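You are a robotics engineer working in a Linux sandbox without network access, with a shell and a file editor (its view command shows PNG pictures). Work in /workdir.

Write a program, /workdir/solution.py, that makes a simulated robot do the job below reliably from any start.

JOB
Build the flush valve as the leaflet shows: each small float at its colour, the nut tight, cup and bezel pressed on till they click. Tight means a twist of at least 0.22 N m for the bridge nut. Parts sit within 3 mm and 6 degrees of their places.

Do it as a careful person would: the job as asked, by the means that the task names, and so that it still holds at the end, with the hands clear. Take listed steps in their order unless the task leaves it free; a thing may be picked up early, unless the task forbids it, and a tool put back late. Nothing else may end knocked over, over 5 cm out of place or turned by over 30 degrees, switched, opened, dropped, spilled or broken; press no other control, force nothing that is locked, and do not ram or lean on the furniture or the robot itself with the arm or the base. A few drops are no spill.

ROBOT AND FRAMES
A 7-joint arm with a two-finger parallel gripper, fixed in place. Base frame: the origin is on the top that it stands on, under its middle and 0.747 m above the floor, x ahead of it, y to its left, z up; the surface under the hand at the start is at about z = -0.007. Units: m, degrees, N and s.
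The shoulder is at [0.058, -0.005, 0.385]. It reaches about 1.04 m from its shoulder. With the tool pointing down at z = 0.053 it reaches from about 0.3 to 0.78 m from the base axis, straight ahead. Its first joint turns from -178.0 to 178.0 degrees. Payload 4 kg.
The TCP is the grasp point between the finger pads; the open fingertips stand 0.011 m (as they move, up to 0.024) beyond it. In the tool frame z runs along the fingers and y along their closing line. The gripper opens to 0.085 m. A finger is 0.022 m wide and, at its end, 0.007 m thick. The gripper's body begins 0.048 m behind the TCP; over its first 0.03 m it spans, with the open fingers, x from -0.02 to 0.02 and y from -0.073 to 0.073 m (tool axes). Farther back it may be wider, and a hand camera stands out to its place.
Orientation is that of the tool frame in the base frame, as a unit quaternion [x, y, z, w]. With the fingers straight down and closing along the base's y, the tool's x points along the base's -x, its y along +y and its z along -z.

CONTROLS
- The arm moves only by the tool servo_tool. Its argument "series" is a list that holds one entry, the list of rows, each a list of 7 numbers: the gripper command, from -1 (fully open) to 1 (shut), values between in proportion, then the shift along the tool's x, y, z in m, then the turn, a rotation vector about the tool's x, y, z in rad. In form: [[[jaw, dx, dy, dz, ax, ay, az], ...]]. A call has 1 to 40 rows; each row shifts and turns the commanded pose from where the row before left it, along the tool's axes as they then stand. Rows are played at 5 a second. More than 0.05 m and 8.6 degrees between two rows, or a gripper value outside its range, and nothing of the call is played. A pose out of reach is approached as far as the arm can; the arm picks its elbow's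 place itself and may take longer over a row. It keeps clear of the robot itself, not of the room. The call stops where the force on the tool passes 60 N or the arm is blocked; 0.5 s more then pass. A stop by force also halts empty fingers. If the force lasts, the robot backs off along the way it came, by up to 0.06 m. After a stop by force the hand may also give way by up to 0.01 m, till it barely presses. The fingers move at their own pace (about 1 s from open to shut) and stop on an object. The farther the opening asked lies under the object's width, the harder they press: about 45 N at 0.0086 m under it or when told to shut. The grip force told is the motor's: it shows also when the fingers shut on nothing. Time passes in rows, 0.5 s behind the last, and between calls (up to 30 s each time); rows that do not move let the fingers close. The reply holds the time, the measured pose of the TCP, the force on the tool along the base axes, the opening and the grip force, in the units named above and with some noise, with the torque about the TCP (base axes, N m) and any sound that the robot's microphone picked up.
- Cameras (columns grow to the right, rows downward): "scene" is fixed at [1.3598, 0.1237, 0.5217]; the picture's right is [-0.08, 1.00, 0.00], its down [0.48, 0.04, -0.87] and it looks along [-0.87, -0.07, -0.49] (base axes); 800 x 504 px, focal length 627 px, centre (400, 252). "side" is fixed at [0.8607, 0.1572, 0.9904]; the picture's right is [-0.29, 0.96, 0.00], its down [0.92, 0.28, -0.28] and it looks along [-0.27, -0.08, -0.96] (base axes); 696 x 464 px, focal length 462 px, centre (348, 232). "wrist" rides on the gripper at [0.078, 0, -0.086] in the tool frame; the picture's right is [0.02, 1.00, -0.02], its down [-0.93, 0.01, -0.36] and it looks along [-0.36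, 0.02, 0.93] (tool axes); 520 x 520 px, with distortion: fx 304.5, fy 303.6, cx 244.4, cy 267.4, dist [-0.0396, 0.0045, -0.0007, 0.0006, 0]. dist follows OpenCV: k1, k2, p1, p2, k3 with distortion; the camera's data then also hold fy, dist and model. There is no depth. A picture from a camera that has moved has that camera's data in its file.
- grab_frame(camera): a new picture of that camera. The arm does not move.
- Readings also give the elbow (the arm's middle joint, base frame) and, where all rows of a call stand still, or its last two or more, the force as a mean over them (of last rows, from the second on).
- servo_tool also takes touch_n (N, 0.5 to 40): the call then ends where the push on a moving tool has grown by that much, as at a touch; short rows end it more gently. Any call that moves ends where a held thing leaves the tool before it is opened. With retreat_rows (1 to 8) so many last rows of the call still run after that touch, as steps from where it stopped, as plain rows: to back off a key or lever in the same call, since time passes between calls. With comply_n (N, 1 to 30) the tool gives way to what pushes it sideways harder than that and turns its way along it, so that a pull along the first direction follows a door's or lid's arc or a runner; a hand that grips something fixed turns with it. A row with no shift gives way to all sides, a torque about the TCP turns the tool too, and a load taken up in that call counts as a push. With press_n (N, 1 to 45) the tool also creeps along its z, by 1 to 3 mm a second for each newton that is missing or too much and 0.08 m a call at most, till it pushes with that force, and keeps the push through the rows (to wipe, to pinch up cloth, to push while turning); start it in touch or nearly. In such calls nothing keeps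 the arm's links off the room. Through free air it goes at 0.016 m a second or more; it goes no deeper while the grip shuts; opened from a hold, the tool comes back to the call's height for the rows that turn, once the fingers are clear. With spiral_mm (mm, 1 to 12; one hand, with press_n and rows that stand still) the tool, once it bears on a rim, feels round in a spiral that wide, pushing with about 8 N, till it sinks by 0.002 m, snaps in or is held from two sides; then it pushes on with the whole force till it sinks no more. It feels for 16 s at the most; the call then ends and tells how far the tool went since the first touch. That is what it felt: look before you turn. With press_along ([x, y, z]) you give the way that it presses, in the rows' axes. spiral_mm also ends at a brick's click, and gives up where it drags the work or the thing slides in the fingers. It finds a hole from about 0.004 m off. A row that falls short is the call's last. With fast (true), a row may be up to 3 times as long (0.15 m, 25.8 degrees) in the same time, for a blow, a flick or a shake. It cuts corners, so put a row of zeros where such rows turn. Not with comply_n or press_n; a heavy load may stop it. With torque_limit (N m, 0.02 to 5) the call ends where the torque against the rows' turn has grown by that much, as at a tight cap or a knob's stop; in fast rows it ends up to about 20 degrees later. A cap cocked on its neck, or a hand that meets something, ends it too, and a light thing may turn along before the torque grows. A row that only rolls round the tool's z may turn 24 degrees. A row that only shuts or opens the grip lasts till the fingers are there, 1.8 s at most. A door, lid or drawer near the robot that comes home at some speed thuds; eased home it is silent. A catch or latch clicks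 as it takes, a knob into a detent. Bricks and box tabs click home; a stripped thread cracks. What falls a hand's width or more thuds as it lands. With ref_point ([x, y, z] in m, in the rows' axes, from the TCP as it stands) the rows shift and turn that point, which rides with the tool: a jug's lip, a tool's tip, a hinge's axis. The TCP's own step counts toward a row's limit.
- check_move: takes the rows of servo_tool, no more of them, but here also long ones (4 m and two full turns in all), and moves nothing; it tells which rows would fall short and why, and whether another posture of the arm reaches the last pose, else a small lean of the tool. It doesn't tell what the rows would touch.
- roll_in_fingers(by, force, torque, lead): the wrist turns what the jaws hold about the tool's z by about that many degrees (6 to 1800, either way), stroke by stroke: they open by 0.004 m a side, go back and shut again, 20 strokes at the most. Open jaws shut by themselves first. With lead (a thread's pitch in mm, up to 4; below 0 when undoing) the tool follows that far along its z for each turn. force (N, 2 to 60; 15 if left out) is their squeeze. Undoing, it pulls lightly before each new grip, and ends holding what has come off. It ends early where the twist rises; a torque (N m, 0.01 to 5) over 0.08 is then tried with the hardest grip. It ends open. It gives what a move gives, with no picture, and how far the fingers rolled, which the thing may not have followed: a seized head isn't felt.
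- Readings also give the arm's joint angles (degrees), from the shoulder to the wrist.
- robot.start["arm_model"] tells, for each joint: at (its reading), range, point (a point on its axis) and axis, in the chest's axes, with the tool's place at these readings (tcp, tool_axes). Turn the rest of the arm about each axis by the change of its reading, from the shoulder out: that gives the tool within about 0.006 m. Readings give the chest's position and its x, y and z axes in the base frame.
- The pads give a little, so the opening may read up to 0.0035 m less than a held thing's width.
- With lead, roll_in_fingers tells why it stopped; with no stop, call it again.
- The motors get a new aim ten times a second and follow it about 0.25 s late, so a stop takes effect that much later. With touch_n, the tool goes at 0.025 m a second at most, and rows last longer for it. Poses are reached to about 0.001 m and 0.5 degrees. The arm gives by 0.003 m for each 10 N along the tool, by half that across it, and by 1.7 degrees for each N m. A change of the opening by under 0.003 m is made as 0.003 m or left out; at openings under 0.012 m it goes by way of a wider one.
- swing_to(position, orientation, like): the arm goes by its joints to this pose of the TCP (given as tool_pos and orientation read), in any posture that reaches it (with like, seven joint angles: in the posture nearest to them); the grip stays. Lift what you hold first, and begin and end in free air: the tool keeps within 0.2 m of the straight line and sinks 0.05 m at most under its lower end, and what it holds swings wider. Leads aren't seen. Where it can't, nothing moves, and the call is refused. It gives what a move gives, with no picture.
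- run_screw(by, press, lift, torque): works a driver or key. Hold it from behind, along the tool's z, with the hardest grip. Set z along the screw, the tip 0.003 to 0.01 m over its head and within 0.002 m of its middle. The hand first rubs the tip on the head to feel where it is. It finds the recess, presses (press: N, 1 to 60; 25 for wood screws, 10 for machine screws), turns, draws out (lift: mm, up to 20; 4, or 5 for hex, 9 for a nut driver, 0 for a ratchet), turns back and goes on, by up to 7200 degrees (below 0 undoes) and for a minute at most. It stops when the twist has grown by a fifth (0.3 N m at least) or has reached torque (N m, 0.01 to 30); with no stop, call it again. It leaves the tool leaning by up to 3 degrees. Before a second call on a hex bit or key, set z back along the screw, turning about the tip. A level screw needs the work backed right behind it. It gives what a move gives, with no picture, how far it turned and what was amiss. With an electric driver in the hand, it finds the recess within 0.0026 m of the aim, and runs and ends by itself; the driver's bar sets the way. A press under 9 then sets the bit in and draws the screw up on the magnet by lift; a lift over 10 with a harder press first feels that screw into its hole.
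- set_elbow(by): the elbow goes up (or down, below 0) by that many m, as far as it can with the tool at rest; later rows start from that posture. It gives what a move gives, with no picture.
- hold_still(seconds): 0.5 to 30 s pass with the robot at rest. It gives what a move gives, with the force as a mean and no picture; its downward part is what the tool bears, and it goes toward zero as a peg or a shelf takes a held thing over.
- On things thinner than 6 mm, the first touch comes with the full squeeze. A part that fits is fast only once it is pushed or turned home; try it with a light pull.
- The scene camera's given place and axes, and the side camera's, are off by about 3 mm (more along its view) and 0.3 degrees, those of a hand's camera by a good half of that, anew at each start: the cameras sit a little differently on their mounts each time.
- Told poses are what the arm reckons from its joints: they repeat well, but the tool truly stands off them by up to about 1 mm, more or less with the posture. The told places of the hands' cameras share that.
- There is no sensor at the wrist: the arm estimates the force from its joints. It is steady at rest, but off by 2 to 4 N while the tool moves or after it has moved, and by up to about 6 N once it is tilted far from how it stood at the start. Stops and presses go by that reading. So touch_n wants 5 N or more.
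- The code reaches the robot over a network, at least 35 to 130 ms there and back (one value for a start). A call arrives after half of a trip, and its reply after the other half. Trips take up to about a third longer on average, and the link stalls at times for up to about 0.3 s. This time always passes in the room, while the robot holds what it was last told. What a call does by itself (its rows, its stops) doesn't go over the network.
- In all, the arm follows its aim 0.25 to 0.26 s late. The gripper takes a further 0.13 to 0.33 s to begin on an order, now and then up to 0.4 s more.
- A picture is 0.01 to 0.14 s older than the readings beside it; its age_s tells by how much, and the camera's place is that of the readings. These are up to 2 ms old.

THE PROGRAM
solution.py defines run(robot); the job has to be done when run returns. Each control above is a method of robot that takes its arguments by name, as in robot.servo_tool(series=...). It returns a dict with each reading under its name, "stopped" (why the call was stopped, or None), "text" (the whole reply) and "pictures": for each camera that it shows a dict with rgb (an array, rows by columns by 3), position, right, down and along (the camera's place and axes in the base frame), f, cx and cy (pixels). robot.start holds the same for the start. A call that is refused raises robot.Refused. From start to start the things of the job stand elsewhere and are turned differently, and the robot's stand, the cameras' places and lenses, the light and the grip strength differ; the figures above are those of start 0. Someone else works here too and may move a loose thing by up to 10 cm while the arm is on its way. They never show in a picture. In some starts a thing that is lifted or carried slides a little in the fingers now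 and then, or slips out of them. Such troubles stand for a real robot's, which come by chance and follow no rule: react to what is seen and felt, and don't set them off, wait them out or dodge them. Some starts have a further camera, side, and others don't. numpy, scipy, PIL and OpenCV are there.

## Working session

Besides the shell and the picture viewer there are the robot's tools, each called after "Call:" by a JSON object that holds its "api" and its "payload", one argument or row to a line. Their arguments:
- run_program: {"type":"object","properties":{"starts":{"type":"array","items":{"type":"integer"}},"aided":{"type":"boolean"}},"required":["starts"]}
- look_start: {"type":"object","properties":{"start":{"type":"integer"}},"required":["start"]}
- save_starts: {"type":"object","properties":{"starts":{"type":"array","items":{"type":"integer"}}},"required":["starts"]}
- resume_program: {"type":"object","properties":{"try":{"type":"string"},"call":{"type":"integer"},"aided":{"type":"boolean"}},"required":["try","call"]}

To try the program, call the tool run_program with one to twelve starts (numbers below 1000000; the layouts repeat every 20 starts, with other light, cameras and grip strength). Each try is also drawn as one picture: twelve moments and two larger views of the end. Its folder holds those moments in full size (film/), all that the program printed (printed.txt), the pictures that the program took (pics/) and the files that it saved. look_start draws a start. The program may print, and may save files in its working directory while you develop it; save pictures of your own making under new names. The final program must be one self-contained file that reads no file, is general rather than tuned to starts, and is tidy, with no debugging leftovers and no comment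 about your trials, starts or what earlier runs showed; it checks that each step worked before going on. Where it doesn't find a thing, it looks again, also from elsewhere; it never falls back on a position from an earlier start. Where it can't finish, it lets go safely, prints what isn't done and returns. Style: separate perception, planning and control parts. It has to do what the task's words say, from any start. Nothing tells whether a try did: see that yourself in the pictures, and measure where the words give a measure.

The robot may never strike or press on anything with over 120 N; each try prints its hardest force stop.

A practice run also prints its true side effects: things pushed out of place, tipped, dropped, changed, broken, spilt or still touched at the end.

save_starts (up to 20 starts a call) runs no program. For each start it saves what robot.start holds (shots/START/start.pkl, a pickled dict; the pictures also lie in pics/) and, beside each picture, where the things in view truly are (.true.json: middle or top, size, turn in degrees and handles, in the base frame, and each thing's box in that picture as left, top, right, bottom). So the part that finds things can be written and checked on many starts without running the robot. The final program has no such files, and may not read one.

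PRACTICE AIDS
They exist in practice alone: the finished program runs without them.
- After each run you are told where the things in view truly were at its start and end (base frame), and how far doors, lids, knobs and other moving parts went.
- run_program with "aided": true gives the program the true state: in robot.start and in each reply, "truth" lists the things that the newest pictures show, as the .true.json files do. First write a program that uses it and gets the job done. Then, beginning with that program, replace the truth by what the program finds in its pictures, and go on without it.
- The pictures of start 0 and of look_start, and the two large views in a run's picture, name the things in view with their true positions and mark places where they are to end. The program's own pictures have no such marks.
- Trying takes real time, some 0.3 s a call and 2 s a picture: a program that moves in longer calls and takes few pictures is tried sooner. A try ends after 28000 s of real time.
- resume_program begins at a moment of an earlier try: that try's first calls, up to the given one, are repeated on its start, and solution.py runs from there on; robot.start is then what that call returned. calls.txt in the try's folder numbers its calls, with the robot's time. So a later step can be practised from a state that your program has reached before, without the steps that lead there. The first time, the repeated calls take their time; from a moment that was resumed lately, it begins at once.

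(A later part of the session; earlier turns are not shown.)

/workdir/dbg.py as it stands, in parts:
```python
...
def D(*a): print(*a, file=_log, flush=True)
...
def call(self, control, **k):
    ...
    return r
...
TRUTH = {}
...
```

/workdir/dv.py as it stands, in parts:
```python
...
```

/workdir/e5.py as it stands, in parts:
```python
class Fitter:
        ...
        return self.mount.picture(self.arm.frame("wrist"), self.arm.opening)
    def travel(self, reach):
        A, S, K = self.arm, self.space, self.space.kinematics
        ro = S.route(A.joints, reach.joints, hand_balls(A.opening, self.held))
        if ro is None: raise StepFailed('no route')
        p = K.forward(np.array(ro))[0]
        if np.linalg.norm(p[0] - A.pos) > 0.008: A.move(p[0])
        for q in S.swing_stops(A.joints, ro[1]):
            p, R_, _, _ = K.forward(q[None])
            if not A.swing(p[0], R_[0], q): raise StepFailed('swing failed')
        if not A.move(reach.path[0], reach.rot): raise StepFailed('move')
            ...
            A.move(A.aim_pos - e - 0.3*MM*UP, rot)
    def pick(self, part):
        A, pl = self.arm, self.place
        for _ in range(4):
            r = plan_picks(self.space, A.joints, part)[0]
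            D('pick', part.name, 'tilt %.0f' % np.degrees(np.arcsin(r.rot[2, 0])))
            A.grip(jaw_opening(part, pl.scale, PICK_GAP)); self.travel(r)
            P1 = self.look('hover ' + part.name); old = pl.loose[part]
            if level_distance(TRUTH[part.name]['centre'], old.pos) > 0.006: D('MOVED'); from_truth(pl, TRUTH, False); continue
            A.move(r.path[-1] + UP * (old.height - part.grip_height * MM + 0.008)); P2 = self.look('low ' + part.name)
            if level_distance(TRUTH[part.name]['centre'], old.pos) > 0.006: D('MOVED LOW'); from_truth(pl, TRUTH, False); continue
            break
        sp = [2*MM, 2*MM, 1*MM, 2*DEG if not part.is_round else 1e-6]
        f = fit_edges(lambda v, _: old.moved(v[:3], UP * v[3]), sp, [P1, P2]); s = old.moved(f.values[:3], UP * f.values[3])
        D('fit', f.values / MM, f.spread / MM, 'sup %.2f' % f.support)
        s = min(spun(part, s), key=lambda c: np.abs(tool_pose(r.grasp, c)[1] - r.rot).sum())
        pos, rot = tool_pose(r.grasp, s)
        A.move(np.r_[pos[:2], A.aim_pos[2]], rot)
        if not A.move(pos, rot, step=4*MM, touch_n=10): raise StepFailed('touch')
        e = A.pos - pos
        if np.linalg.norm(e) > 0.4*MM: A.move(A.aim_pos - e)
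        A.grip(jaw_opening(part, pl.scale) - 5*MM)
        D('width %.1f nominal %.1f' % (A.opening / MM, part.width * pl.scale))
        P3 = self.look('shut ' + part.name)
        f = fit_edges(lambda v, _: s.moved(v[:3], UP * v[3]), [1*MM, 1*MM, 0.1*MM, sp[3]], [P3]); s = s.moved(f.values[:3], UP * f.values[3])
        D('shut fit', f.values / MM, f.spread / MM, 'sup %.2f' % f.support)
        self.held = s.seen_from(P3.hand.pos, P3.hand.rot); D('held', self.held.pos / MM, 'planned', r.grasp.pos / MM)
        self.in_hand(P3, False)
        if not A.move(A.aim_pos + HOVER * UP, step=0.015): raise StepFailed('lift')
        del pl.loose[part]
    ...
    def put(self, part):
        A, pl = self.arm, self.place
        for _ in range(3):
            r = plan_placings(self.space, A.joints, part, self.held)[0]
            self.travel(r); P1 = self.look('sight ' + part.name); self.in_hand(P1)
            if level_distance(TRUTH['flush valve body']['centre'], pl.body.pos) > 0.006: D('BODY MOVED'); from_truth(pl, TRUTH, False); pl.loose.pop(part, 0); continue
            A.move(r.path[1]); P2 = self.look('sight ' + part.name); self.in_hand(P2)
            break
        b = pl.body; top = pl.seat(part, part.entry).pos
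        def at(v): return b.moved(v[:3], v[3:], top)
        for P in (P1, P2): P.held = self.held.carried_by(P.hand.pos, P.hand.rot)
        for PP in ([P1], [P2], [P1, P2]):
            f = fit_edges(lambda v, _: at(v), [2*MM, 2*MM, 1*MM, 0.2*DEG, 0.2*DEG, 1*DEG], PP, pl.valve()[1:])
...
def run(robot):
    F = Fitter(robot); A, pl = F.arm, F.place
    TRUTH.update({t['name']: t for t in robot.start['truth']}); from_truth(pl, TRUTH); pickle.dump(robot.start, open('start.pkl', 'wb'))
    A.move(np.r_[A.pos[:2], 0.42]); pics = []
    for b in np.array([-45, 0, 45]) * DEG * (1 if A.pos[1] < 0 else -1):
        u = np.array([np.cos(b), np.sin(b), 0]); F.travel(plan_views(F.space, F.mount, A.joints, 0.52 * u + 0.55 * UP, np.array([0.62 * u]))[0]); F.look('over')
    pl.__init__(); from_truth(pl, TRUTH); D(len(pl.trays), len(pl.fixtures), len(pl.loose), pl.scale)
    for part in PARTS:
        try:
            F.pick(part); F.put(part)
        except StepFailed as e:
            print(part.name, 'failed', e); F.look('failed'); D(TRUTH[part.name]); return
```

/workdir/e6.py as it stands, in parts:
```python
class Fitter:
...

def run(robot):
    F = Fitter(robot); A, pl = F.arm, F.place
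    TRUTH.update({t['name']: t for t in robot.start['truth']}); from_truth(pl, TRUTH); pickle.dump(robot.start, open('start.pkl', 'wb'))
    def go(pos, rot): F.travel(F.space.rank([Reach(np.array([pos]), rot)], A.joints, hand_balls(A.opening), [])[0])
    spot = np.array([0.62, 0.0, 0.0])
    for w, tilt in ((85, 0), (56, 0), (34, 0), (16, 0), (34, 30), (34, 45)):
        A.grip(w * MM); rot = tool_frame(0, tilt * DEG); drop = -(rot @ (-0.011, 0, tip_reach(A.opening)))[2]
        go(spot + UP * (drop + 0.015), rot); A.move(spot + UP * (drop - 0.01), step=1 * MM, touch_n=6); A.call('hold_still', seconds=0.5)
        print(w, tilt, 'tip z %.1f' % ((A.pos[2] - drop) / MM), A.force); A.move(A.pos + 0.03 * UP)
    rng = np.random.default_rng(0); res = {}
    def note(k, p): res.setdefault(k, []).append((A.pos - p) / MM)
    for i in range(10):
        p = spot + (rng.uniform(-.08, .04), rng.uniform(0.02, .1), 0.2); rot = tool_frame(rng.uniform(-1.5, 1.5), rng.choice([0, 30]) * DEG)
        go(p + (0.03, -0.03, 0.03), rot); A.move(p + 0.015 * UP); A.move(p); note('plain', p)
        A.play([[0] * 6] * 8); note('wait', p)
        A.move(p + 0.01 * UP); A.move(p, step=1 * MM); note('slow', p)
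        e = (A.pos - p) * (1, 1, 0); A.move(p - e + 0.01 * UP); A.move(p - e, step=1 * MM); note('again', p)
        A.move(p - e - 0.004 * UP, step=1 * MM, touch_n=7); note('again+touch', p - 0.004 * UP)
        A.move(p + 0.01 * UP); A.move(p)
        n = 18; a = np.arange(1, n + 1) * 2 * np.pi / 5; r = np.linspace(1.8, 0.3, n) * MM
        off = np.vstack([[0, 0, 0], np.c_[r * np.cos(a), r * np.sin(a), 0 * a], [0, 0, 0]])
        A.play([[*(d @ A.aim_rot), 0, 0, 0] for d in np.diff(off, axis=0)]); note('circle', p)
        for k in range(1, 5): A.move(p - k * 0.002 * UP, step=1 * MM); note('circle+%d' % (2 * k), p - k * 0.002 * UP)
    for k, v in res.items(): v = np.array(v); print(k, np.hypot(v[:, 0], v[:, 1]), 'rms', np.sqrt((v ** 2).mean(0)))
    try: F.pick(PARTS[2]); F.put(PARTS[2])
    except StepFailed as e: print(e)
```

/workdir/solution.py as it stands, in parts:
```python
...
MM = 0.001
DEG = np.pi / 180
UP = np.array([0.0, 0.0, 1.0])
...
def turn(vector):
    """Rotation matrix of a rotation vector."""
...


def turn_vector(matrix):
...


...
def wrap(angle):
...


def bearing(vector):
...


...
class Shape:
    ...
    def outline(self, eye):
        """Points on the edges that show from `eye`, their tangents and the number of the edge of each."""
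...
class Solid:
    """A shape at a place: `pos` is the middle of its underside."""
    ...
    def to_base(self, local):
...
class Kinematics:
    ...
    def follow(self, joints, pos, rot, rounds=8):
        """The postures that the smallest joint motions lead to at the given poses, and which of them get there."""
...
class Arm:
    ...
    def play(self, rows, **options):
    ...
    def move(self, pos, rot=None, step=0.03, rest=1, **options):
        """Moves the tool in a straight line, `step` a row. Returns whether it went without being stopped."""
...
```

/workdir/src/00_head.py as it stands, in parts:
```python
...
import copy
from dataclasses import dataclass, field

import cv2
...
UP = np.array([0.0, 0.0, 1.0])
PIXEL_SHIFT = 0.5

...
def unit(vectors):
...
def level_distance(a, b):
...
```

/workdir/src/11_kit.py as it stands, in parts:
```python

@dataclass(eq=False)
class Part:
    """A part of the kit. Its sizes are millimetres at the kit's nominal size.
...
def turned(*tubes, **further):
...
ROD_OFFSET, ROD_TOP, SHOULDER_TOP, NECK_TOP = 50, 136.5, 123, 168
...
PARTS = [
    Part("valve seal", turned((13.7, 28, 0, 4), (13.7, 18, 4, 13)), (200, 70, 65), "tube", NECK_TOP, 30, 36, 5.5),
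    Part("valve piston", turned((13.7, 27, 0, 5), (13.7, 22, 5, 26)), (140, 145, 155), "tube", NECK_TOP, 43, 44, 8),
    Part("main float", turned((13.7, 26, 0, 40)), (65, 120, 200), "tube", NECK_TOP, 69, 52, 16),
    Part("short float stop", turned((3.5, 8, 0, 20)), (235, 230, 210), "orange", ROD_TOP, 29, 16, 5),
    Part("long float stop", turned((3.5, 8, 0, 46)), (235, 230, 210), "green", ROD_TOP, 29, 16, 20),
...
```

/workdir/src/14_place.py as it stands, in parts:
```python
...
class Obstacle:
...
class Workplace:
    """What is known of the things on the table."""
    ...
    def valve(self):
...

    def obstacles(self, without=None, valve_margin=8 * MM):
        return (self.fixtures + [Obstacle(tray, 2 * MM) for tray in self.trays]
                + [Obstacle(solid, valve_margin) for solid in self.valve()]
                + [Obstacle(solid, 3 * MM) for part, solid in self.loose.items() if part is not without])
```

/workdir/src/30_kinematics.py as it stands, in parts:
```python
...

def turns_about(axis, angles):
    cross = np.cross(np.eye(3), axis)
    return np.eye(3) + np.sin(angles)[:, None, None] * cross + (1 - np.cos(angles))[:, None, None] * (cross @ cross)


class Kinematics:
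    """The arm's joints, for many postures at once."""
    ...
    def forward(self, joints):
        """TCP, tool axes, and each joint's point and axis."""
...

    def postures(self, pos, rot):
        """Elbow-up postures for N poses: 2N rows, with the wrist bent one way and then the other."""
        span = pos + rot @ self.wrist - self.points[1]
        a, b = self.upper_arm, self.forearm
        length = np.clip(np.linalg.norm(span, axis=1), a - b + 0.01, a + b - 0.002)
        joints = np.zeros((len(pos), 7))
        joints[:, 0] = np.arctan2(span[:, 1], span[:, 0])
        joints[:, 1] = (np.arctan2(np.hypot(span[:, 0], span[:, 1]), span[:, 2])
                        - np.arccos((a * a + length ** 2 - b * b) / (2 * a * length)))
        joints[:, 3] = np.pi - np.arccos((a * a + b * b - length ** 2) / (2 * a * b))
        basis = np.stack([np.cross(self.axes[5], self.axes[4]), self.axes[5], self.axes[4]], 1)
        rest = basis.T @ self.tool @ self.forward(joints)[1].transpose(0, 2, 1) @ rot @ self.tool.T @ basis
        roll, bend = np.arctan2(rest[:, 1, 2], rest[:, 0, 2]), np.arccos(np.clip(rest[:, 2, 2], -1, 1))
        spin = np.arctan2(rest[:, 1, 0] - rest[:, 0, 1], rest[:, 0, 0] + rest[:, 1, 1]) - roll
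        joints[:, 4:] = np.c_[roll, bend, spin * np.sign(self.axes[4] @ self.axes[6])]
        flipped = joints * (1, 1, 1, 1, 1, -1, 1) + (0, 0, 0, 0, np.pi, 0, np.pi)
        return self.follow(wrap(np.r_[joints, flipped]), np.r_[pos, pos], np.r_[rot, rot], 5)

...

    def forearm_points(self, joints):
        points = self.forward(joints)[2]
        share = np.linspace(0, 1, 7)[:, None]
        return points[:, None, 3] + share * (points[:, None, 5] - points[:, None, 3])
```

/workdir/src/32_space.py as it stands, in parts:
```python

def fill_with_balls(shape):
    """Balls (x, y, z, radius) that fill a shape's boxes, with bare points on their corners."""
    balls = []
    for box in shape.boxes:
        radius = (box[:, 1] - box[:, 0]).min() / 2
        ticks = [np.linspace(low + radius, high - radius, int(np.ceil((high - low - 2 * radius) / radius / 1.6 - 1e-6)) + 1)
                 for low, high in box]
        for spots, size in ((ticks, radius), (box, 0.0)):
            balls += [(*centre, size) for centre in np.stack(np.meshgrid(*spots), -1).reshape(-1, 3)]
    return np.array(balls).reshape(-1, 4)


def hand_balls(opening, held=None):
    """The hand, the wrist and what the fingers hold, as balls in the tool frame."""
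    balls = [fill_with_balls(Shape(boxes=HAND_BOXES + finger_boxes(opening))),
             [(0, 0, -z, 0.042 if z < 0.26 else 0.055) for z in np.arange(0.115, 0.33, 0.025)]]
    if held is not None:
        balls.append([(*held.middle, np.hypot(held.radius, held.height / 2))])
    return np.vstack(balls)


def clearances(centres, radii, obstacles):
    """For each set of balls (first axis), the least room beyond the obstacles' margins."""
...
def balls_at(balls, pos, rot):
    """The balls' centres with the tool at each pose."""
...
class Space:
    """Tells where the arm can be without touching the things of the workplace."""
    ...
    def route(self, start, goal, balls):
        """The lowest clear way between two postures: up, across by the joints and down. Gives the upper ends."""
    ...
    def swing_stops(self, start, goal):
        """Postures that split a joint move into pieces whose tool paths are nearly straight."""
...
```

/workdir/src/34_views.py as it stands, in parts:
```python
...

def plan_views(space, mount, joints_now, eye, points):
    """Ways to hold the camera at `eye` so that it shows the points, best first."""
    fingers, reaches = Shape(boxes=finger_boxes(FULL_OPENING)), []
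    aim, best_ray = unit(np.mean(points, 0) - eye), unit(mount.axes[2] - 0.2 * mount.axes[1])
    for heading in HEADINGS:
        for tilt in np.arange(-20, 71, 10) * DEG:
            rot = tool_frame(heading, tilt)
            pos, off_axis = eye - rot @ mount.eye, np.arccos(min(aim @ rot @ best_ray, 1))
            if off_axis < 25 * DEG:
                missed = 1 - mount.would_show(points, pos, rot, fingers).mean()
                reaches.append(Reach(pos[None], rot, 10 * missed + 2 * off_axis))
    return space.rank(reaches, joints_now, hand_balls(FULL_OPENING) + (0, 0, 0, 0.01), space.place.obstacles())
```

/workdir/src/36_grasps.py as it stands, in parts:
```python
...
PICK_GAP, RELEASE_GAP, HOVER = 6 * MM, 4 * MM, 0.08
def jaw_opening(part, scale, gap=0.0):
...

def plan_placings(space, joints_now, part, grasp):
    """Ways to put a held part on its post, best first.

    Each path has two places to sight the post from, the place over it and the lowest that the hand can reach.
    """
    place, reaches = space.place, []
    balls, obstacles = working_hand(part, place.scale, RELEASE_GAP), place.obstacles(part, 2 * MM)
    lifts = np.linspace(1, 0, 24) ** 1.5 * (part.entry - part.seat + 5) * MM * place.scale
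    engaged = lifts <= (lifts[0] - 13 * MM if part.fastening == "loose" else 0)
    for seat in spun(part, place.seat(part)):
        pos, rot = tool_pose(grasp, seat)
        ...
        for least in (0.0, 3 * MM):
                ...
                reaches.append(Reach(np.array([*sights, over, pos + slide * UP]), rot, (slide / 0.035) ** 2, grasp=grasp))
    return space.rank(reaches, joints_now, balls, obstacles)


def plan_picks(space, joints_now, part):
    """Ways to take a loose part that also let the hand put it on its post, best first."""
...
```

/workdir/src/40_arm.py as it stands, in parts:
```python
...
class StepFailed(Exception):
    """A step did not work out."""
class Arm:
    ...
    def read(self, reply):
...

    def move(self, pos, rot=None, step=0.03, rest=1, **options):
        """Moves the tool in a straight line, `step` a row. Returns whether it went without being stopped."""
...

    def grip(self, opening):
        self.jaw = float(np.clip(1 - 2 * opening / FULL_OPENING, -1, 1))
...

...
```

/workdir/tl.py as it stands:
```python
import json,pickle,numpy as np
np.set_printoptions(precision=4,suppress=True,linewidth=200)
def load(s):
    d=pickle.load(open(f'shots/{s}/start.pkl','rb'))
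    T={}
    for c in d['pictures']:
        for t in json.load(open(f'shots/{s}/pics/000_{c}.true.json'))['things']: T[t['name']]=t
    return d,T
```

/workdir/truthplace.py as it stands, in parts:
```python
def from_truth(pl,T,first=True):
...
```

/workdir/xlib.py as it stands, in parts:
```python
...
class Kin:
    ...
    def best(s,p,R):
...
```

```bash
cd /workdir && cat > p2.py <<'E'
from dv import *
exec(open('truthplace.py').read())
for s,k in ((0,0),(1,2),(1,0),(1,1)):
    d,T=load(s); pl=Workplace(); from_truth(pl,T); K=Kinematics(d); S=Space(K,pl); q=np.radians([0,30,0,80,0,70,0]); p=PARTS[k]; pl.fitted=PARTS[:k]
    r=plan_picks(S,q,p)[0]; del pl.loose[p]; P=plan_placings(S,r.joints,p,r.grasp)[0]
    ro=S.route(r.joints,P.joints,hand_balls(0.04,r.grasp))
    st=np.array([ro[0]]+S.swing_stops(*ro)); print(np.degrees(st).round(),K.forward(st)[0])
    pos,rot,_,_=K.forward(np.linspace(st[0],st[1],9)); print(np.degrees(np.arccos((rot@r.grasp.axis)[:,2].clip(-1,1))).round(), pos[:,2])
print(np.degrees(K.limits)); print(d['text'][:1500])
E
python3 p2.py; grep -n swing runs/007_start1/log.txt | tail -4
```

```text
[[ -18.   69.    0.   58.  -49.   32.   77.]
 [  31.   39.    0.  108. -114.  -39.   54.]] [[ 0.8498 -0.1259  0.1067]
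 [ 0.5805  0.0998  0.2063]]
[ 0.  4.  7.  9. 10.  9.  7.  4.  0.] [0.1067 0.1334 0.1553 0.1716 0.1825 0.1893 0.1939 0.1986 0.2063]
[[  -1.   41.    0.  130.  119.  -34.  -15.]
 [   5.   41.    0.  112.   78.   11.  -68.]
 [  11.   40.    0.   95.   37.   55. -122.]] [[ 0.3444  0.1449  0.1221]
 [ 0.6048 -0.0075  0.1454]
 [ 0.555  -0.056   0.2142]]
[ 0.  5.  9. 12. 14. 16. 16. 16. 15.] [0.1221 0.1126 0.1078 0.1073 0.1104 0.1165 0.1248 0.1347 0.1454]
[[ -20.   69.   -0.   49.    2.   31.   -2.]
 [   9.   46.    0.   84.   31.   65. -127.]] [[ 0.8351 -0.2807  0.1142]
 [ 0.569  -0.0663  0.2062]]
[ 0.  6. 11. 14. 15. 14. 11.  7.  0.] [0.1142 0.1139 0.1168 0.1231 0.1328 0.1461 0.1628 0.1829 0.2062]
[[-17.  46.   7.  76. -26.  31.  35.]
 [-37.  43.   0.  83. -23.  76. 141.]] [[ 0.7481 -0.2155  0.239 ]
 [ 0.4827 -0.1724  0.239 ]]
[ 0.  5.  9. 12. 13. 12.  9.  5.  0.] [0.239  0.227  0.2183 0.2131 0.2114 0.2132 0.2185 0.2271 0.239 ]
[[-175.  175.]
 [-126.  126.]
 [-175.  175.]
 [   2.  145.]
 [-175.  175.]
 [-117.  117.]
 [-175.  175.]]
time_s: 0.0
tool_pos: [0.5273, -0.1315, 0.3077]
orientation: [0.0, 1.0, 0.0, 0.0]
force: [0.0, 0.0, 0.0]
moment: [0.0, 0.0, 0.0]
gripper_width: 0.0853
finger_force: 0.0
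joint angles: [14.7, 34.9, 50.5, 88.3, -28.0, 70.1, -139.6]
elbow: [0.299, 0.055, 0.7273]
chest position: [-0.0001, 0.0, 0.3849]
chest axes: [[1.0, 0.0, 0.0], [0.0, 1.0, 0.0], [0.0, 0.0, 1.0]]
190:  #190 swing  p [586.1  47.9 230. ] err [-36.17 -24.14  38.  ] F [-0.4 -0.6  0.4] M [0.13 0.03 0.01] w 34.5/0  
209:  #208 swing  p [612.3   2.2 150.1] err [ 56.09 -75.52 -41.9 ] F [-1.3 -0.4  1.5] M [ 0.27 -0.09  0.06] w 60.3/0  
210:  #209 swing  p [344.2 144.6 122.2] err [-267.85  142.31  -27.82] F [ 1.6 -2.   1. ] M [0.29 0.17 0.12] w 60.3/0  
228:  REFUSED swing_to it found no way there; nothing moved
```

```bash
cd /workdir && python3 - <<'E'
s=open('e5.py').read()
s=s[:s.index('def run(')]
s+='''
def heading_of(rot): return bearing(np.cross(UP, rot[:, 1]))
def arc(p0, R0, p1, R1, extra):
    h0, h1 = heading_of(R0), heading_of(R1); b0, b1 = bearing(p0), bearing(p1)
    sweep = b1 - b0 + wrap(h1 - h0 - b1 + b0) + extra
    L0, L1 = turn(-UP * h0) @ R0, turn(-UP * h1) @ R1; lean = turn_vector(L1 @ L0.T)
    n = 2 + int(max(np.linalg.norm(p1 - p0) / 0.025, (abs(sweep) + np.linalg.norm(lean)) / (7 * DEG)))
    t = np.linspace(0, 1, n)[1:]; r = np.hypot(*p0[:2]) * (1 - t) + np.hypot(*p1[:2]) * t; b = b0 + (b1 - b0) * t
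    return np.c_[r * np.cos(b), r * np.sin(b), p0[2] + (p1[2] - p0[2]) * t], np.array([turn(UP * (h0 + sweep * k)) @ turn(lean * k) @ L0 for k in t])
def run(robot):
    F = Fitter(robot); A, pl, K = F.arm, F.place, F.space.kinematics
    TRUTH.update({t['name']: t for t in robot.start['truth']}); from_truth(pl, TRUTH)
    A.move(np.r_[A.pos[:2], 0.32]); first = [1]
    def go(r):
        p1 = np.r_[r.path[0][:2], 0.32]; best = None
        for extra in (0, 2 * np.pi, -2 * np.pi):
            P, R = arc(A.aim_pos, A.aim_rot, p1, r.rot, extra); q = A.joints[None]; qs = []
            for a, b in zip(P, R): q, ok = K.follow(q, a[None], b[None]); qs.append(q[0])
            c = np.abs(q[0, [2, 4, 6]]).max()
            if best is None or c < best[0]: best = (c, P, R, q[0])
        _, P, R, q = best; P0, R0 = np.r_[A.aim_pos[None], P], np.r_[A.aim_rot[None], R]
        rows = [[*((P0[i + 1] - P0[i]) @ R0[i]), *turn_vector(R0[i].T @ R0[i + 1])] for i in range(len(P))]
        for i in range(0, len(rows), 40):
            c = robot.check_move(series=[[[A.jaw, *map(float, x)] for x in rows[i:i + 40]]])
            if first: print(c); first.clear()
            D('CHECK', c['text'][:600])
            A.play(rows[i:i + 40])
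        D('T %.0f' % A.reply['time_s'], len(rows), 'miss %.1f' % (np.linalg.norm(A.pos - p1) / MM), 'plan', np.degrees(r.joints).round(), 'pred', np.degrees(q).round(), 'got', np.degrees(A.joints).round())
        A.aim_pos, A.aim_rot = (p1, r.rot) if np.linalg.norm(A.pos - p1) < 0.003 else (A.pos, A.rot)
    for part in PARTS:
        if part not in pl.loose: continue
        r = plan_picks(F.space, A.joints, part)[0]; go(r)
        go(plan_placings(F.space, A.joints, part, r.grasp)[0])
    print(robot.check_move(series=[[[-1, 0, 0, 0, 0, 0, 3], [-1, 0, 0, 0, 0, 0, 3], [-1, 1, 0, 0, 0, 0, 0]]]))
    print(A.call('set_elbow', by=0.1)['text'][:900])
'''
open('e6.py','w').write(s)
E
cat src/*.py truthplace.py dbg.py e6.py > solution.py
```

```text
(no output)
```

Call:
{"api": "run_program", "payload": {
  "starts": [1],
  "aided": true
}}

```text
start 1: the program ran to its end; ended at 136 s after 55 calls; force stops 0; side effects: none; picture: runs/008_start1/film.png
truly, at the start (base frame, m): flush valve body middle [0.519, -0.114, 0.077], turned -86.0 degrees; valve seal middle [0.841, -0.283, 0.009], turned 129.0 degrees; valve piston middle [0.754, -0.216, 0.015], turned -155.0 degrees; main float middle [0.343, 0.15, 0.022], turned 180.0 degrees; long float stop middle [0.513, 0.128, 0.024], turned 69.0 degrees; half flush float middle [0.683, -0.377, 0.016], turned 127.0 degrees; short float stop middle [0.693, -0.218, 0.012], turned -29.0 degrees; full flush float middle [0.611, -0.321, 0.016], turned 121.0 degrees; valve bridge middle [0.292, 0.029, 0.007], turned -56.0 degrees; ring button middle [0.445, 0.057, 0.015], turned 107.0 degrees; centre button middle [0.685, -0.269, 0.019], turned -165.0 degrees; bridge nut middle [0.367, 0.064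, 0.009], turned -109.0 degrees; button cup middle [0.755, -0.353, 0.017], turned -2.0 degrees; button bezel middle [0.419, 0.208, 0.01], turned -131.0 degrees; flush valve leaflet middle [0.372, -0.338, 0.131], turned 122.0 degrees; float tray middle [0.735, -0.301, 0.005], turned 129.0 degrees
truly, at the end (base frame, m): flush valve body middle [0.519, -0.114, 0.077], turned -86.0 degrees; valve seal middle [0.841, -0.283, 0.009], turned 129.0 degrees; valve piston middle [0.754, -0.216, 0.015], turned -155.0 degrees; main float middle [0.343, 0.15, 0.022], turned 180.0 degrees; long float stop middle [0.513, 0.128, 0.024], turned 69.0 degrees; half flush float middle [0.683, -0.377, 0.016], turned 127.0 degrees; short float stop middle [0.693, -0.218, 0.012], turned -29.0 degrees; full flush float middle [0.611, -0.321, 0.016], turned 121.0 degrees; valve bridge middle [0.292, 0.029, 0.007], turned -56.0 degrees; ring button middle [0.445, 0.057, 0.015], turned 107.0 degrees; centre button middle [0.685, -0.269, 0.019], turned -165.0 degrees; bridge nut middle [0.367, 0.064, 0.009], turned -109.0 degrees; button cup middle [0.755, -0.353, 0.017], turned -2.0 degrees; button bezel middle [0.419, 0.208, 0.01], turned -131.0 degrees; flush valve leaflet middle [0.372, -0.338, 0.131], turned 122.0 degrees; button tray middle [0.383, 0.109, 0.005], turned 121.0 degrees
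.015]}, {'name': 'valve piston', 'centre': [0.754, -0.216, 0.015], 'size': [0.05, 0.05, 0.024], 'yaw': -155.0, 'tilt': 0, 'foot_top_z': [0.003, 0.027]}, {'name': 'main float', 'centre': [0.343, 0.15, 0.022], 'size': [0.048, 0.048, 0.037], 'yaw': 180.0, 'tilt': 0, 'foot_top_z': [0.003, 0.04]}, {'name': 'long float stop', 'centre': [0.513, 0.128, 0.024], 'size': [0.015, 0.015, 0.043], 'yaw': 69.0, 'tilt': 0, 'foot_top_z': [0.003, 0.046]}, {'name': 'half flush float', 'centre': [0.683, -0.377, 0.016], 'size': [0.028, 0.028, 0.026], 'yaw': 127.0, 'tilt': 0, 'foot_top_z': [0.003, 0.029]}, {'name': 'short float stop', 'centre': [0.693, -0.218, 0.012], 'size': [0.015, 0.015, 0.019], 'yaw': -29.0, 'tilt': 0, 'foot_top_z': [0.003, 0.021]}, {'name': 'full flush float', 'centre': [0.611, -0.321, 0.016], 'size': [0.028, 0.028, 0.026], 'yaw': 121.0, 'tilt': 0, 'foot_top_z': [0.003, 0.029]}, {'name': 'valve bridge', 'centre': [0.292, 0.029, 0.007], 'size': [0.115, 0.035, 0.008], 'yaw': -56.0, 'tilt': 0, 'foot_top_z': [0.003, 0.011]}, {'name': 'ring button', 'centre': [0.445, 0.057, 0.015], 'size': [0.038, 0.038, 0.024], 'yaw': 107.0, 'tilt': 0, 'foot_top_z': [0.003, 0.027]}, {'name': 'centre button', 'centre': [0.685, -0.269, 0.019], 'size': [0.016, 0.016, 0.032], 'yaw': -165.0, 'tilt': 0, 'foot_top_z': [0.003, 0.035]}, {'name': 'bridge nut', 'centre': [0.367, 0.064, 0.009], 'size': [0.037, 0.037, 0.013], 'yaw': -109.0, 'tilt': 0, 'foot_top_z': [0.003, 0.016]}, {'name': 'button cup', 'centre': [0.755, -0.353, 0.017], 'size': [0.045, 0.045, 0.028], 'yaw': -2.0, 'tilt': 0, 'foot_top_z': [0.003, 0.031]}, {'name': 'button bezel', 'centre': [0.419, 0.208, 0.01], 'size': [0.053, 0.053, 0.014], 'yaw': -131.0, 'tilt': 0, 'foot_top_z': [0.003, 0.017]}, {'name': 'flush valve leaflet', 'centre':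 [0.372, -0.338, 0.131], 'size': [0.42, 0.193, 0.265], 'yaw': 122.0, 'tilt': 0, 'foot_top_z': [-0.001, 0.264]}, {'name': 'button tray', 'centre': [0.383, 0.109, 0.005], 'size': [0.222, 0.299, 0.013], 'yaw': 121.0, 'tilt': 0, 'foot_top_z': [-0.001, 0.011]}], 'pictures': {}}
time_s: 136.4
tool_pos: [0.4667, -0.077, 0.3203]
orientation: [0.999, 0.038, 0.001, 0.0]
force: [1.5, -3.1, 0.4]
moment: [0.52, 0.13, 0.04]
gripper_width: 0.0853
finger_force: 0.0
joint angles: [1.4, 19.3, 16.5, 100.3, -6.2, 61.2, 21.5]
elbow: [0.201, -0.0019, 0.781]
out of reach, approached as far as the arm can: row 1
chest position: [-0.0001, 0.0, 0.3849]
chest axes: [[1.0, 0.0, 0.0], [0.0, 1.0, 0.0], [0.0, 0.0, 1.0]]
```

```bash
cd /workdir && grep "^T " runs/008_start1/log.txt | sed 's/\.//g; s/  */ /g'; grep CHECK runs/008_start1/log.txt | sed 's/[0-9]\+/N/g' | sort | uniq -c
```

```text
T 10 25 miss 08 plan [-16 71 -0 46 17 36 -31] pred [-11 60 21 33 -11 60 -16] got [-11 60 20 32 -10 61 -16]
T 14 14 miss 05 plan [ 9 46 0 84 31 65 -127] pred [ 35 45 51 78 -4 73 -93] got [ 36 45 52 78 -4 73 -92]
T 20 10 miss 14 plan [-13 58 -1 78 36 20 -54] pred [ -2 43 20 69 -5 42 -18] got [ -2 43 20 68 -5 42 -18]
T 23 10 miss 06 plan [ 11 41 0 95 37 55 -122] pred [ 42 39 51 89 1 61 -85] got [ 42 38 51 89 1 61 -85]
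T 32 28 miss 05 plan [ -1 41 0 130 119 -34 -15] pred [ 14 12 18 120 -36 64 129] got [ -6 13 -6 119 -32 61 124]
T 36 14 miss 11 plan [-37 45 0 84 -23 73 142] pred [-33 38 7 77 -25 88 140] got [-34 38 6 76 -25 88 139]
T 44 20 miss 19 plan [ -12 54 -0 90 -124 -19 96] pred [ 18 45 56 82 -35 44 -4] got [ 18 45 56 81 -35 44 -4]
T 48 12 miss 10 plan [-43 34 1 122 116 -33 -45] pred [-29 17 18 114 -45 54 108] got [-28 16 19 114 -45 54 108]
T 54 12 miss 04 plan [ 31 41 0 125 -78 -24 29] pred [ 70 20 50 116 12 30 -55] got [ 85 31 76 116 -22 32 -22]
T 58 6 miss 08 plan [ 19 34 0 116 -123 -35 56] pred [ 70 42 84 109 -26 46 -38] got [ 70 42 84 109 -26 46 -37]
T 64 14 miss 13 plan [ -16 62 -0 68 37 56 -111] pred [ 11 62 77 60 -34 78 -60] got [ 11 62 77 59 -34 78 -60]
T 70 25 miss 10 plan [-45 42 0 101 -36 54 135] pred [-37 29 13 93 -35 75 127] got [-38 29 11 93 -35 74 127]
T 76 12 miss 18 plan [-41 61 0 69 -40 35 78] pred [-30 48 25 60 -47 63 69] got [-30 48 25 59 -47 63 69]
T 80 17 miss 11 plan [ 19 36 0 116 -121 -34 53] pred [ 70 43 84 109 -27 46 -36] got [ 71 44 85 109 -28 47 -35]
T 83 9 miss 04 plan [-12 39 0 135 -34 26 -11] pred [ 53 17 80 122 -26 76 -15] got [ 53 16 81 123 -26 75 -15]
T 86 12 miss 14 plan [-19 43 0 86 -21 61 -55] pred [ 14 47 66 79 -54 97 -34] got [ 14 47 65 78 -54 97 -35]
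T 92 11 miss 08 plan [ 11 36 -0 132 0 12 -46] pred [ 78 20 85 118 -22 62 -16] got [ 79 20 86 118 -23 62 -16]
T 94 7 miss 14 plan [-11 30 0 110 -0 40 15] pred [ 30 27 59 101 -25 66 41] got [ 30 27 59 101 -25 66 41]
T 101 16 miss 13 plan [-29 67 -0 48 -5 45 15] pred [-17 61 51 33 -51 78 25] got [-17 62 50 32 -51 78 25]
T 105 16 miss 12 plan [-29 25 0 122 -39 29 97] pred [ 6 15 44 114 -37 54 92] got [ 6 15 44 114 -37 54 93]
T 112 15 miss 01 plan [ 33 42 1 124 -113 -32 26] pred [ 79 24 63 115 11 47 -85] got [ 89 48 96 116 -29 53 -42]
T 115 6 miss 13 plan [ 13 33 0 105 43 47 -116] pred [ 60 51 86 101 -32 57 -42] got [ 60 51 87 101 -32 56 -41]
T 120 11 miss 13 plan [-14 55 -0 82 47 30 -85] pred [ 17 53 67 74 -39 53 -17] got [ 17 53 66 74 -38 53 -18]
T 124 11 miss 10 plan [ 13 26 0 115 49 38 -108] pred [ 65 42 85 111 -30 44 -28] got [ 65 42 85 111 -31 43 -27]
T 130 20 miss 06 plan [ 30 42 -0 113 0 26 19] pred [ 64 23 47 101 -19 64 39] got [ 64 24 48 101 -19 64 39]
T 134 12 miss 03 plan [-11 27 0 108 -0 45 15] pred [ 31 27 61 101 -26 67 42] got [ 31 27 61 101 -26 67 42]
     26 CHECK every row is in reach
```

```bash
cd /workdir && python3 - <<'E'
s=open('src/32_space.py').read()
i=s.index('@dataclass\nclass Reach')
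s=s[:i]+'''def straight(start, end, rot):
    """Poses along a line, without the first."""
    spots = np.linspace(start, end, 2 + int(np.linalg.norm(end - start) / TRAVEL_STEP))[1:]
    return spots, np.tile(rot, (len(spots), 1, 1))


def arc(start, start_rot, end, end_rot, long_way):
    """Poses round the base from one pose to another, without the first; the hand turns the short or the long way."""
    round_base, turning = bearing(end) - bearing(start), heading_of(end_rot) - heading_of(start_rot)
    twist = wrap(turning - round_base)
    sweep = round_base + twist - long_way * np.copysign(2 * np.pi, twist)
    lean = turn_vector(turn(-UP * turning) @ end_rot @ start_rot.T)
    radii = np.hypot(*start[:2]), np.hypot(*end[:2])
    length = np.linalg.norm([max(radii) * round_base, radii[1] - radii[0], end[2] - start[2]])
    shares = np.linspace(0, 1, 2 + int(max(length / TRAVEL_STEP, (abs(sweep) + np.linalg.norm(lean)) / TRAVEL_TURN)))[1:]
    radius, angle, z = (np.array([radii[0], bearing(start), start[2]])
                        + np.outer(shares, [radii[1] - radii[0], round_base, end[2] - start[2]])).T
    return (np.c_[radius * np.cos(angle), radius * np.sin(angle), z],
            np.array([turn(UP * sweep * share) @ turn(lean * share) @ start_rot for share in shares]))


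@dataclass
class Reach:
    """Places that the TCP visits in turn with one orientation. `way` holds the poses that lead to the first."""
    path: np.ndarray
    rot: np.ndarray
    cost: float = 0.0
    grasp: Solid = None
    way: tuple = None


class Space:
    """Tells where the arm can be, and how it gets there, without touching the things of the workplace."""

    FOREARM_RADIUS = 0.055
    EASY_RADIUS = 0.55

    def __init__(self, kinematics, place):
        self.kinematics, self.place = kinematics, place

    def room(self, pos, rot, balls, obstacles):
        centres = balls_at(balls, pos, rot)
        lowest = (centres[..., 2] - balls[:, 3]).reshape(len(centres), -1).min(1)
        return np.where(lowest < self.place.table_z, -1.0, clearances(centres, balls[:, 3], obstacles))

    def rank(self, reaches, balls, obstacles):
        """The reaches that are clear and within the joints' ranges, cheapest first."""
        if not reaches:
            return []
        paths, rots = np.array([r.path for r in reaches]), np.array([r.rot for r in reaches])
        room = self.room(paths, rots[:, None], balls, obstacles)
        slack = np.min([self.kinematics.best_slack(paths[:, stage], rots) for stage in range(paths.shape[1])], 0)
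        cost = (np.array([r.cost for r in reaches]) + 6 * np.exp(-np.maximum(room, 0) / (4 * MM))
                + 4 * np.exp(-np.maximum(slack, 0) / (6 * DEG)))
        return [replace(reaches[k], cost=cost[k]) for k in np.argsort(cost) if room[k] > 0 and slack[k] > LEAST_SLACK]

    def ways(self, pos, rot, reach, balls):
        """Ways for the hand that go up, across and down to a reach, lowest first.

        Across, they pass over wherever the valve may have been pushed to meanwhile.
        """
        goal, obstacles = reach.path[0], self.place.obstacles()
        allowed = np.minimum(self.room(np.array([pos, goal]), np.array([rot, reach.rot]), balls, obstacles) - 2 * MM, 0)
        for level in self.place.table_z + np.array([0.0, 0.16, 0.2, 0.23, 0.26, 0.3, 0.35, 0.42]):
            for pull in (0.0, 1.5):
                tops = []
                for end in (pos, goal):
                    rise = max(level - end[2], 0)
                    tops.append(end + rise * UP + min(pull * rise, 1) * (self.EASY_RADIUS * unit(end * FLAT) - end * FLAT))
                up, down = straight(pos, tops[0], rot), straight(tops[1], goal, reach.rot)
                if any(self.room(*leg, balls, obstacles).min() < least for leg, least in zip((up, down), allowed)):
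                    continue
                for long_way in (False, True):
                    across = arc(tops[0], rot, tops[1], reach.rot, long_way)
                    if self.room(*across, balls, obstacles + self.place.valve_range()).min() > 5 * MM:
                        yield tuple(np.concatenate(column) for column in zip(up, across, down))

    def route(self, arm, reaches, balls):
        """The best of the reaches that the arm can get to and go through from where it is, with its way."""
        options = []
        for reach in reaches[:24]:
            if options and reach.cost > min(option.cost for option in options):
                break
            ways = list(islice(self.ways(arm.aim_pos, arm.aim_rot, reach, balls), 6))
            runs = [(np.r_[spots, reach.path], np.r_[rots, [reach.rot] * len(reach.path)]) for spots, rots in ways]
            for way, (postures, arrived) in zip(ways, self.kinematics.trace(arm.joints, runs)):
                slack = self.kinematics.slack(postures)
                forearm = clearances(self.kinematics.forearm_points(postures), self.FOREARM_RADIUS, self.place.obstacles())
                if arrived and slack.min() > min(LEAST_SLACK, slack[0]) - DEG and forearm.min() >= min(0, forearm[0]):
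                    strain = len(way[0]) / 60 + 0.5 * (np.abs(postures[-1, 2::2]).max() / (120 * DEG)) ** 4
                    options.append(replace(reach, way=way, cost=reach.cost + strain))
        return min(options, key=lambda option: option.cost, default=None)
'''
s=s.replace("\n\ndef fill_with_balls","\n\nTRAVEL_STEP, TRAVEL_TURN, LEAST_SLACK = 0.025, 7 * DEG, 1.5 * DEG\n\n\ndef fill_with_balls",1)
open('src/32_space.py','w').write(s)

s=open('src/30_kinematics.py').read()
s=s.replace('''def turns_about''','''def heading_of(rot):
    return bearing(np.cross(UP, rot[:, 1]))


def turns_about''',1)
s=s.replace('''    def postures(self''','''    def trace(self, joints, runs):
        """For each run of poses, the postures that the arm goes through, and whether it keeps to them."""
        now, history, kept = np.tile(joints, (len(runs), 1)), [], np.ones(len(runs), bool)
        for k in range(max((len(spots) for spots, _ in runs), default=0)):
            pos, rot = (np.array([run[i][min(k, len(run[i]) - 1)] for run in runs]) for i in (0, 1))
            now, arrived = self.follow(now, pos, rot)
            history.append(now)
            kept &= arrived
        return [(np.array(history)[:, i], kept[i]) for i in range(len(runs))]

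    def postures(self''',1)
s=s.replace('''    def forearm_points''','''    def best_slack(self, pos, rot):
        joints, arrived = self.postures(pos, rot)
        return np.where(arrived, self.slack(joints), -1).reshape(2, -1).max(0)

    def forearm_points''',1)
open('src/30_kinematics.py','w').write(s)

s=open('src/00_head.py').read()
s=s.replace("from dataclasses import dataclass, field\n","from dataclasses import dataclass, field, replace\nfrom itertools import islice\n").replace("PIXEL_SHIFT","FLAT = np.array([1.0, 1.0, 0.0])\nPIXEL_SHIFT")
open('src/00_head.py','w').write(s)

s=open('src/14_place.py').read()
s=s.replace('''    def obstacles(''','''    def valve_range(self):
        """The room in which the valve stands even if someone has pushed it aside."""
        if self.body is None:
            return []
        top = max(solid.top[2] for solid in self.valve()) - self.body.pos[2]
        return [Obstacle(Solid(turned((0, 170, 0, ROD_TOP * self.scale), (0, 130, 0, top / MM)), self.body.pos), 0.0)]

    def obstacles(''')
open('src/14_place.py','w').write(s)

s=open('src/34_views.py').read()
s=s.replace("mount, joints_now, eye","mount, eye").replace("reaches, joints_now, ","reaches, ")
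open('src/34_views.py','w').write(s)
s=open('src/36_grasps.py').read()
s=s.replace(" joints_now,","")
open('src/36_grasps.py','w').write(s)

s=open('src/40_arm.py').read()
i=s.index('    def move(');j=s.index('    def grip(')
s=s[:i]+'''    def follow(self, spots, rots, rest=1, **options):
        """Takes the tool through poses, one a row. Returns whether it went without being stopped."""
        for first in range(0, len(spots), self.MAX_ROWS - rest):
            rows = []
            for pos, rot in islice(zip(spots, rots), first, first + self.MAX_ROWS - rest):
                rows.append([*((pos - self.aim_pos) @ self.aim_rot), *turn_vector(self.aim_rot.T @ rot)])
                self.aim_pos, self.aim_rot = pos, rot
            if self.play(rows + [[0] * 6] * rest, **options)["stopped"]:
                return False
        return True

    def move(self, pos, rot=None, step=TRAVEL_STEP, **options):
        """Moves the tool in a straight line, `step` a row."""
        spin = np.zeros(3) if rot is None else turn_vector(self.aim_rot.T @ rot)
        count = 1 + int(max(np.linalg.norm(pos - self.aim_pos) / step, np.linalg.norm(spin) / TRAVEL_TURN))
        rots = [self.aim_rot @ turn(spin * (k + 1) / count) for k in range(count)]
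        return self.follow(np.linspace(self.aim_pos, pos, count + 1)[1:], rots, **options)

'''+s[j:]
open('src/40_arm.py','w').write(s)

s=open('e5.py').read()
i=s.index('    def travel(');j=s.index('    def pick(')
s=s[:i]+'''    def travel(self, reaches):
        A = self.arm; t = time.process_time()
        r = self.space.route(A, reaches, hand_balls(A.opening, self.held)); D('route %.1fs' % (time.process_time() - t), len(reaches))
        if r is None: raise StepFailed('no route')
        if not A.follow(*r.way): raise StepFailed('move')
        D('joints', np.degrees(A.joints).round())
        return r
    def settle(self, pos, rot, tol=0.25*MM):
        A = self.arm; A.move(pos + 2*MM*UP, rot, step=0.01); errs = []
        for k in range(8):
            errs.append(A.pos - A.aim_pos)
            if level_distance(A.pos, pos) < tol and k: break
            A.move(pos - np.mean(errs, 0) * len(errs) / (len(errs) + 1) + UP * (k % 2) * 0.8 * MM, rot)
'''+s[j:]
s=s.replace('''            r = plan_picks(self.space, A.joints, part)[0]
            D('pick', part.name, 'tilt %.0f' % np.degrees(np.arcsin(r.rot[2, 0])))
            A.grip(jaw_opening(part, pl.scale, PICK_GAP)); self.travel(r)
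''','''            A.grip(jaw_opening(part, pl.scale, PICK_GAP)); r = self.travel(plan_picks(self.space, part))
            D('pick', part.name, 'tilt %.0f' % np.degrees(np.arcsin(r.rot[2, 0])))
''').replace('''            r = plan_placings(self.space, A.joints, part, self.held)[0]
            self.travel(r); ''','''            r = self.travel(plan_placings(self.space, part, self.held))
            ''').replace("F.travel(plan_views(F.space, F.mount, A.joints, 0.52 * u + 0.55 * UP, np.array([0.62 * u]))[0])","F.travel(plan_views(F.space, F.mount, 0.52 * u + 0.55 * UP, np.array([0.62 * u])))")
s=s.replace("A.grip(jaw_opening(part, pl.scale) - 5*MM)","A.grip(jaw_opening(part, pl.scale) - (2 if part is PARTS[0] else 7) * MM)")
s=s.replace("sp = [2*MM, 2*MM, 1*MM,","sp = [2*MM, 2*MM, 0.5*MM,").replace("        e = A.pos - pos\n        if np.linalg.norm(e) > 0.4*MM: A.move(A.aim_pos - e)\n","")
open('e5.py','w').write(s)
s=open('src/11_kit.py').read()
s=s.replace("30, 36, 5.5)","30, 36, 7)")
open('src/11_kit.py','w').write(s)
s=open('src/32_space.py').read()
s=s.replace("        balls.append([(*held.middle, np.hypot(held.radius, held.height / 2))])","""        rim = held.to_base(held.shape.outline(-UP)[0][::3])
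        balls.append(np.c_[rim, np.zeros(len(rim))])""")
open('src/32_space.py','w').write(s)
E
cat src/*.py truthplace.py dbg.py e5.py > solution.py; python3 -c "import solution"
```

```text
(no output)
```

Call:
{"api": "run_program", "payload": {
  "starts": [0,1],
  "aided": true
}}

```text
start 0: the program ran to its end; ended at 621 s after 320 calls; force stops 0; side effects: flush outer is still touched; picture: runs/009_start0/film.png
truly, at the start (base frame, m): flush valve body middle [0.599, 0.032, 0.074], turned -130.0 degrees; valve seal middle [0.857, -0.123, 0.003], turned 142.0 degrees; valve piston middle [0.277, 0.209, 0.009], turned -69.0 degrees; main float middle [0.789, -0.04, 0.016], turned 149.0 degrees; long float stop middle [0.426, 0.266, 0.019], turned 138.0 degrees; half flush float middle [0.659, -0.186, 0.01], turned -45.0 degrees; short float stop middle [0.721, -0.121, 0.006], turned 167.0 degrees; full flush float middle [0.736, -0.255, 0.01], turned 147.0 degrees; valve bridge middle [0.276, 0.108, 0.001], turned -37.0 degrees; ring button middle [0.413, 0.193, 0.009], turned 120.0 degrees; centre button middle [0.722, -0.16, 0.013], turned -21.0 degrees; bridge nut middle [0.358, 0.118, 0.003], turned -59.0 degrees; button cup middle [0.789, -0.177, 0.011], turned 69.0 degrees; button bezel middle [0.339, 0.291, 0.004], turned -25.0 degrees; flush valve leaflet middle [0.408, -0.29, 0.125], turned 145.0 degrees
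truly, at the end (base frame, m): flush valve body middle [0.615, 0.032, 0.074], turned -130.0 degrees; valve seal middle [0.615, 0.032, 0.03], turned 85.0 degrees; valve piston middle [0.615, 0.032, 0.049], turned 4.0 degrees; main float middle [0.614, 0.033, 0.081], turned -177.0 degrees; long float stop middle [0.594, 0.122, 0.008], turned 33.0 degrees; half flush float middle [0.646, 0.069, 0.037], turned 95.0 degrees; short float stop middle [0.584, -0.005, 0.033], turned -56.0 degrees; full flush float middle [0.583, -0.004, 0.056], turned -176.0 degrees; valve bridge middle [0.615, 0.033, 0.115], turned -130.0 degrees; ring button middle [0.407, 0.194, 0.089], turned 121.0 degrees; centre button middle [0.678, -0.218, 0.005], turned -49.0 degrees; bridge nut middle [0.615, 0.032, 0.126], turned -86.0 degrees; button cup middle [0.615, 0.032, 0.158], turned 65.0 degrees; button bezel middle [0.339, 0.291, 0.004], turned -25.0 degrees; button tray middle [0.349, 0.183, -0.002], turned 144.0 degrees; mixer tap leaflet middle [0.259, 0.178, -0.225], turned 138.0 degrees
valve seal ends [ 0.84  0.2  32.7 ] tilt 0
valve piston ends [ 0.77 -0.   45.63] tilt 0
main float ends [ 1.69 -0.66 71.7 ] tilt 0
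short float stop ends [49.95 -0.   33.23] tilt 0
long float stop ends [-67.59 -63.35  -0.4 ] tilt 112
full flush float ends [49.14  0.48 52.13] tilt 0
half flush float ends [-49.26   0.3   32.31] tilt 0
valve bridge ends [ -0.46   0.16 122.54] tilt 0
bridge nut ends [  0.21   0.98 130.55] tilt 0
button cup ends [  0.35   0.88 157.08] tilt 0
ring button failed no route

start 1: the program ran to its end; ended at 610 s after 322 calls; force stops 0; side effects: flush outer is still touched; picture: runs/009_start1/film.png
truly, at the start (base frame, m): flush valve body middle [0.519, -0.114, 0.077], turned -86.0 degrees; valve seal middle [0.841, -0.283, 0.009], turned 129.0 degrees; valve piston middle [0.754, -0.216, 0.015], turned -155.0 degrees; main float middle [0.343, 0.15, 0.022], turned 180.0 degrees; long float stop middle [0.513, 0.128, 0.024], turned 69.0 degrees; half flush float middle [0.683, -0.377, 0.016], turned 127.0 degrees; short float stop middle [0.693, -0.218, 0.012], turned -29.0 degrees; full flush float middle [0.611, -0.321, 0.016], turned 121.0 degrees; valve bridge middle [0.292, 0.029, 0.007], turned -56.0 degrees; ring button middle [0.445, 0.057, 0.015], turned 107.0 degrees; centre button middle [0.685, -0.269, 0.019], turned -165.0 degrees; bridge nut middle [0.367, 0.064, 0.009], turned -109.0 degrees; button cup middle [0.755, -0.353, 0.017], turned -2.0 degrees; button bezel middle [0.419, 0.208, 0.01], turned -131.0 degrees; flush valve leaflet middle [0.372, -0.338, 0.131], turned 122.0 degrees; float tray middle [0.735, -0.301, 0.005], turned 129.0 degrees
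truly, at the end (base frame, m): flush valve body middle [0.515, -0.117, 0.077], turned -90.0 degrees; valve seal middle [0.515, -0.117, 0.034], turned 57.0 degrees; valve piston middle [0.515, -0.117, 0.053], turned 151.0 degrees; main float middle [0.515, -0.118, 0.083], turned 135.0 degrees; long float stop middle [0.516, -0.07, 0.05], turned -58.0 degrees; half flush float middle [0.515, -0.07, 0.084], turned 45.0 degrees; short float stop middle [0.516, -0.164, 0.038], turned 92.0 degrees; full flush float middle [0.516, -0.163, 0.06], turned -149.0 degrees; valve bridge middle [0.515, -0.117, 0.116], turned -90.0 degrees; ring button middle [0.444, 0.055, 0.095], turned 108.0 degrees; centre button middle [0.685, -0.269, 0.019], turned -165.0 degrees; bridge nut middle [0.515, -0.117, 0.127], turned -70.0 degrees; button cup middle [0.515, -0.117, 0.158], turned -29.0 degrees; button bezel middle [0.419, 0.208, 0.01], turned -131.0 degrees; button tray middle [0.383, 0.109, 0.005], turned 121.0 degrees; flush valve leaflet middle [0.372, -0.338, 0.131], turned 122.0 degrees
valve seal ends [ 0.38  0.56 32.78] tilt 0
valve piston ends [ 0.44 -0.52 45.35] tilt 0
main float ends [ 1.54 -0.73 72.04] tilt 0
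short float stop ends [52.85 -6.2  32.37] tilt 0
long float stop ends [-50.61   0.36  33.18] tilt 0
full flush float ends [49.82 -0.18 52.95] tilt 0
half flush float ends [-50.24   0.2   78.75] tilt 0
valve bridge ends [  0.38  -0.06 121.85] tilt 0
bridge nut ends [  0.24  -0.14 130.64] tilt 0
button cup ends [  0.49  -0.   156.51] tilt 0
ring button failed no route
```

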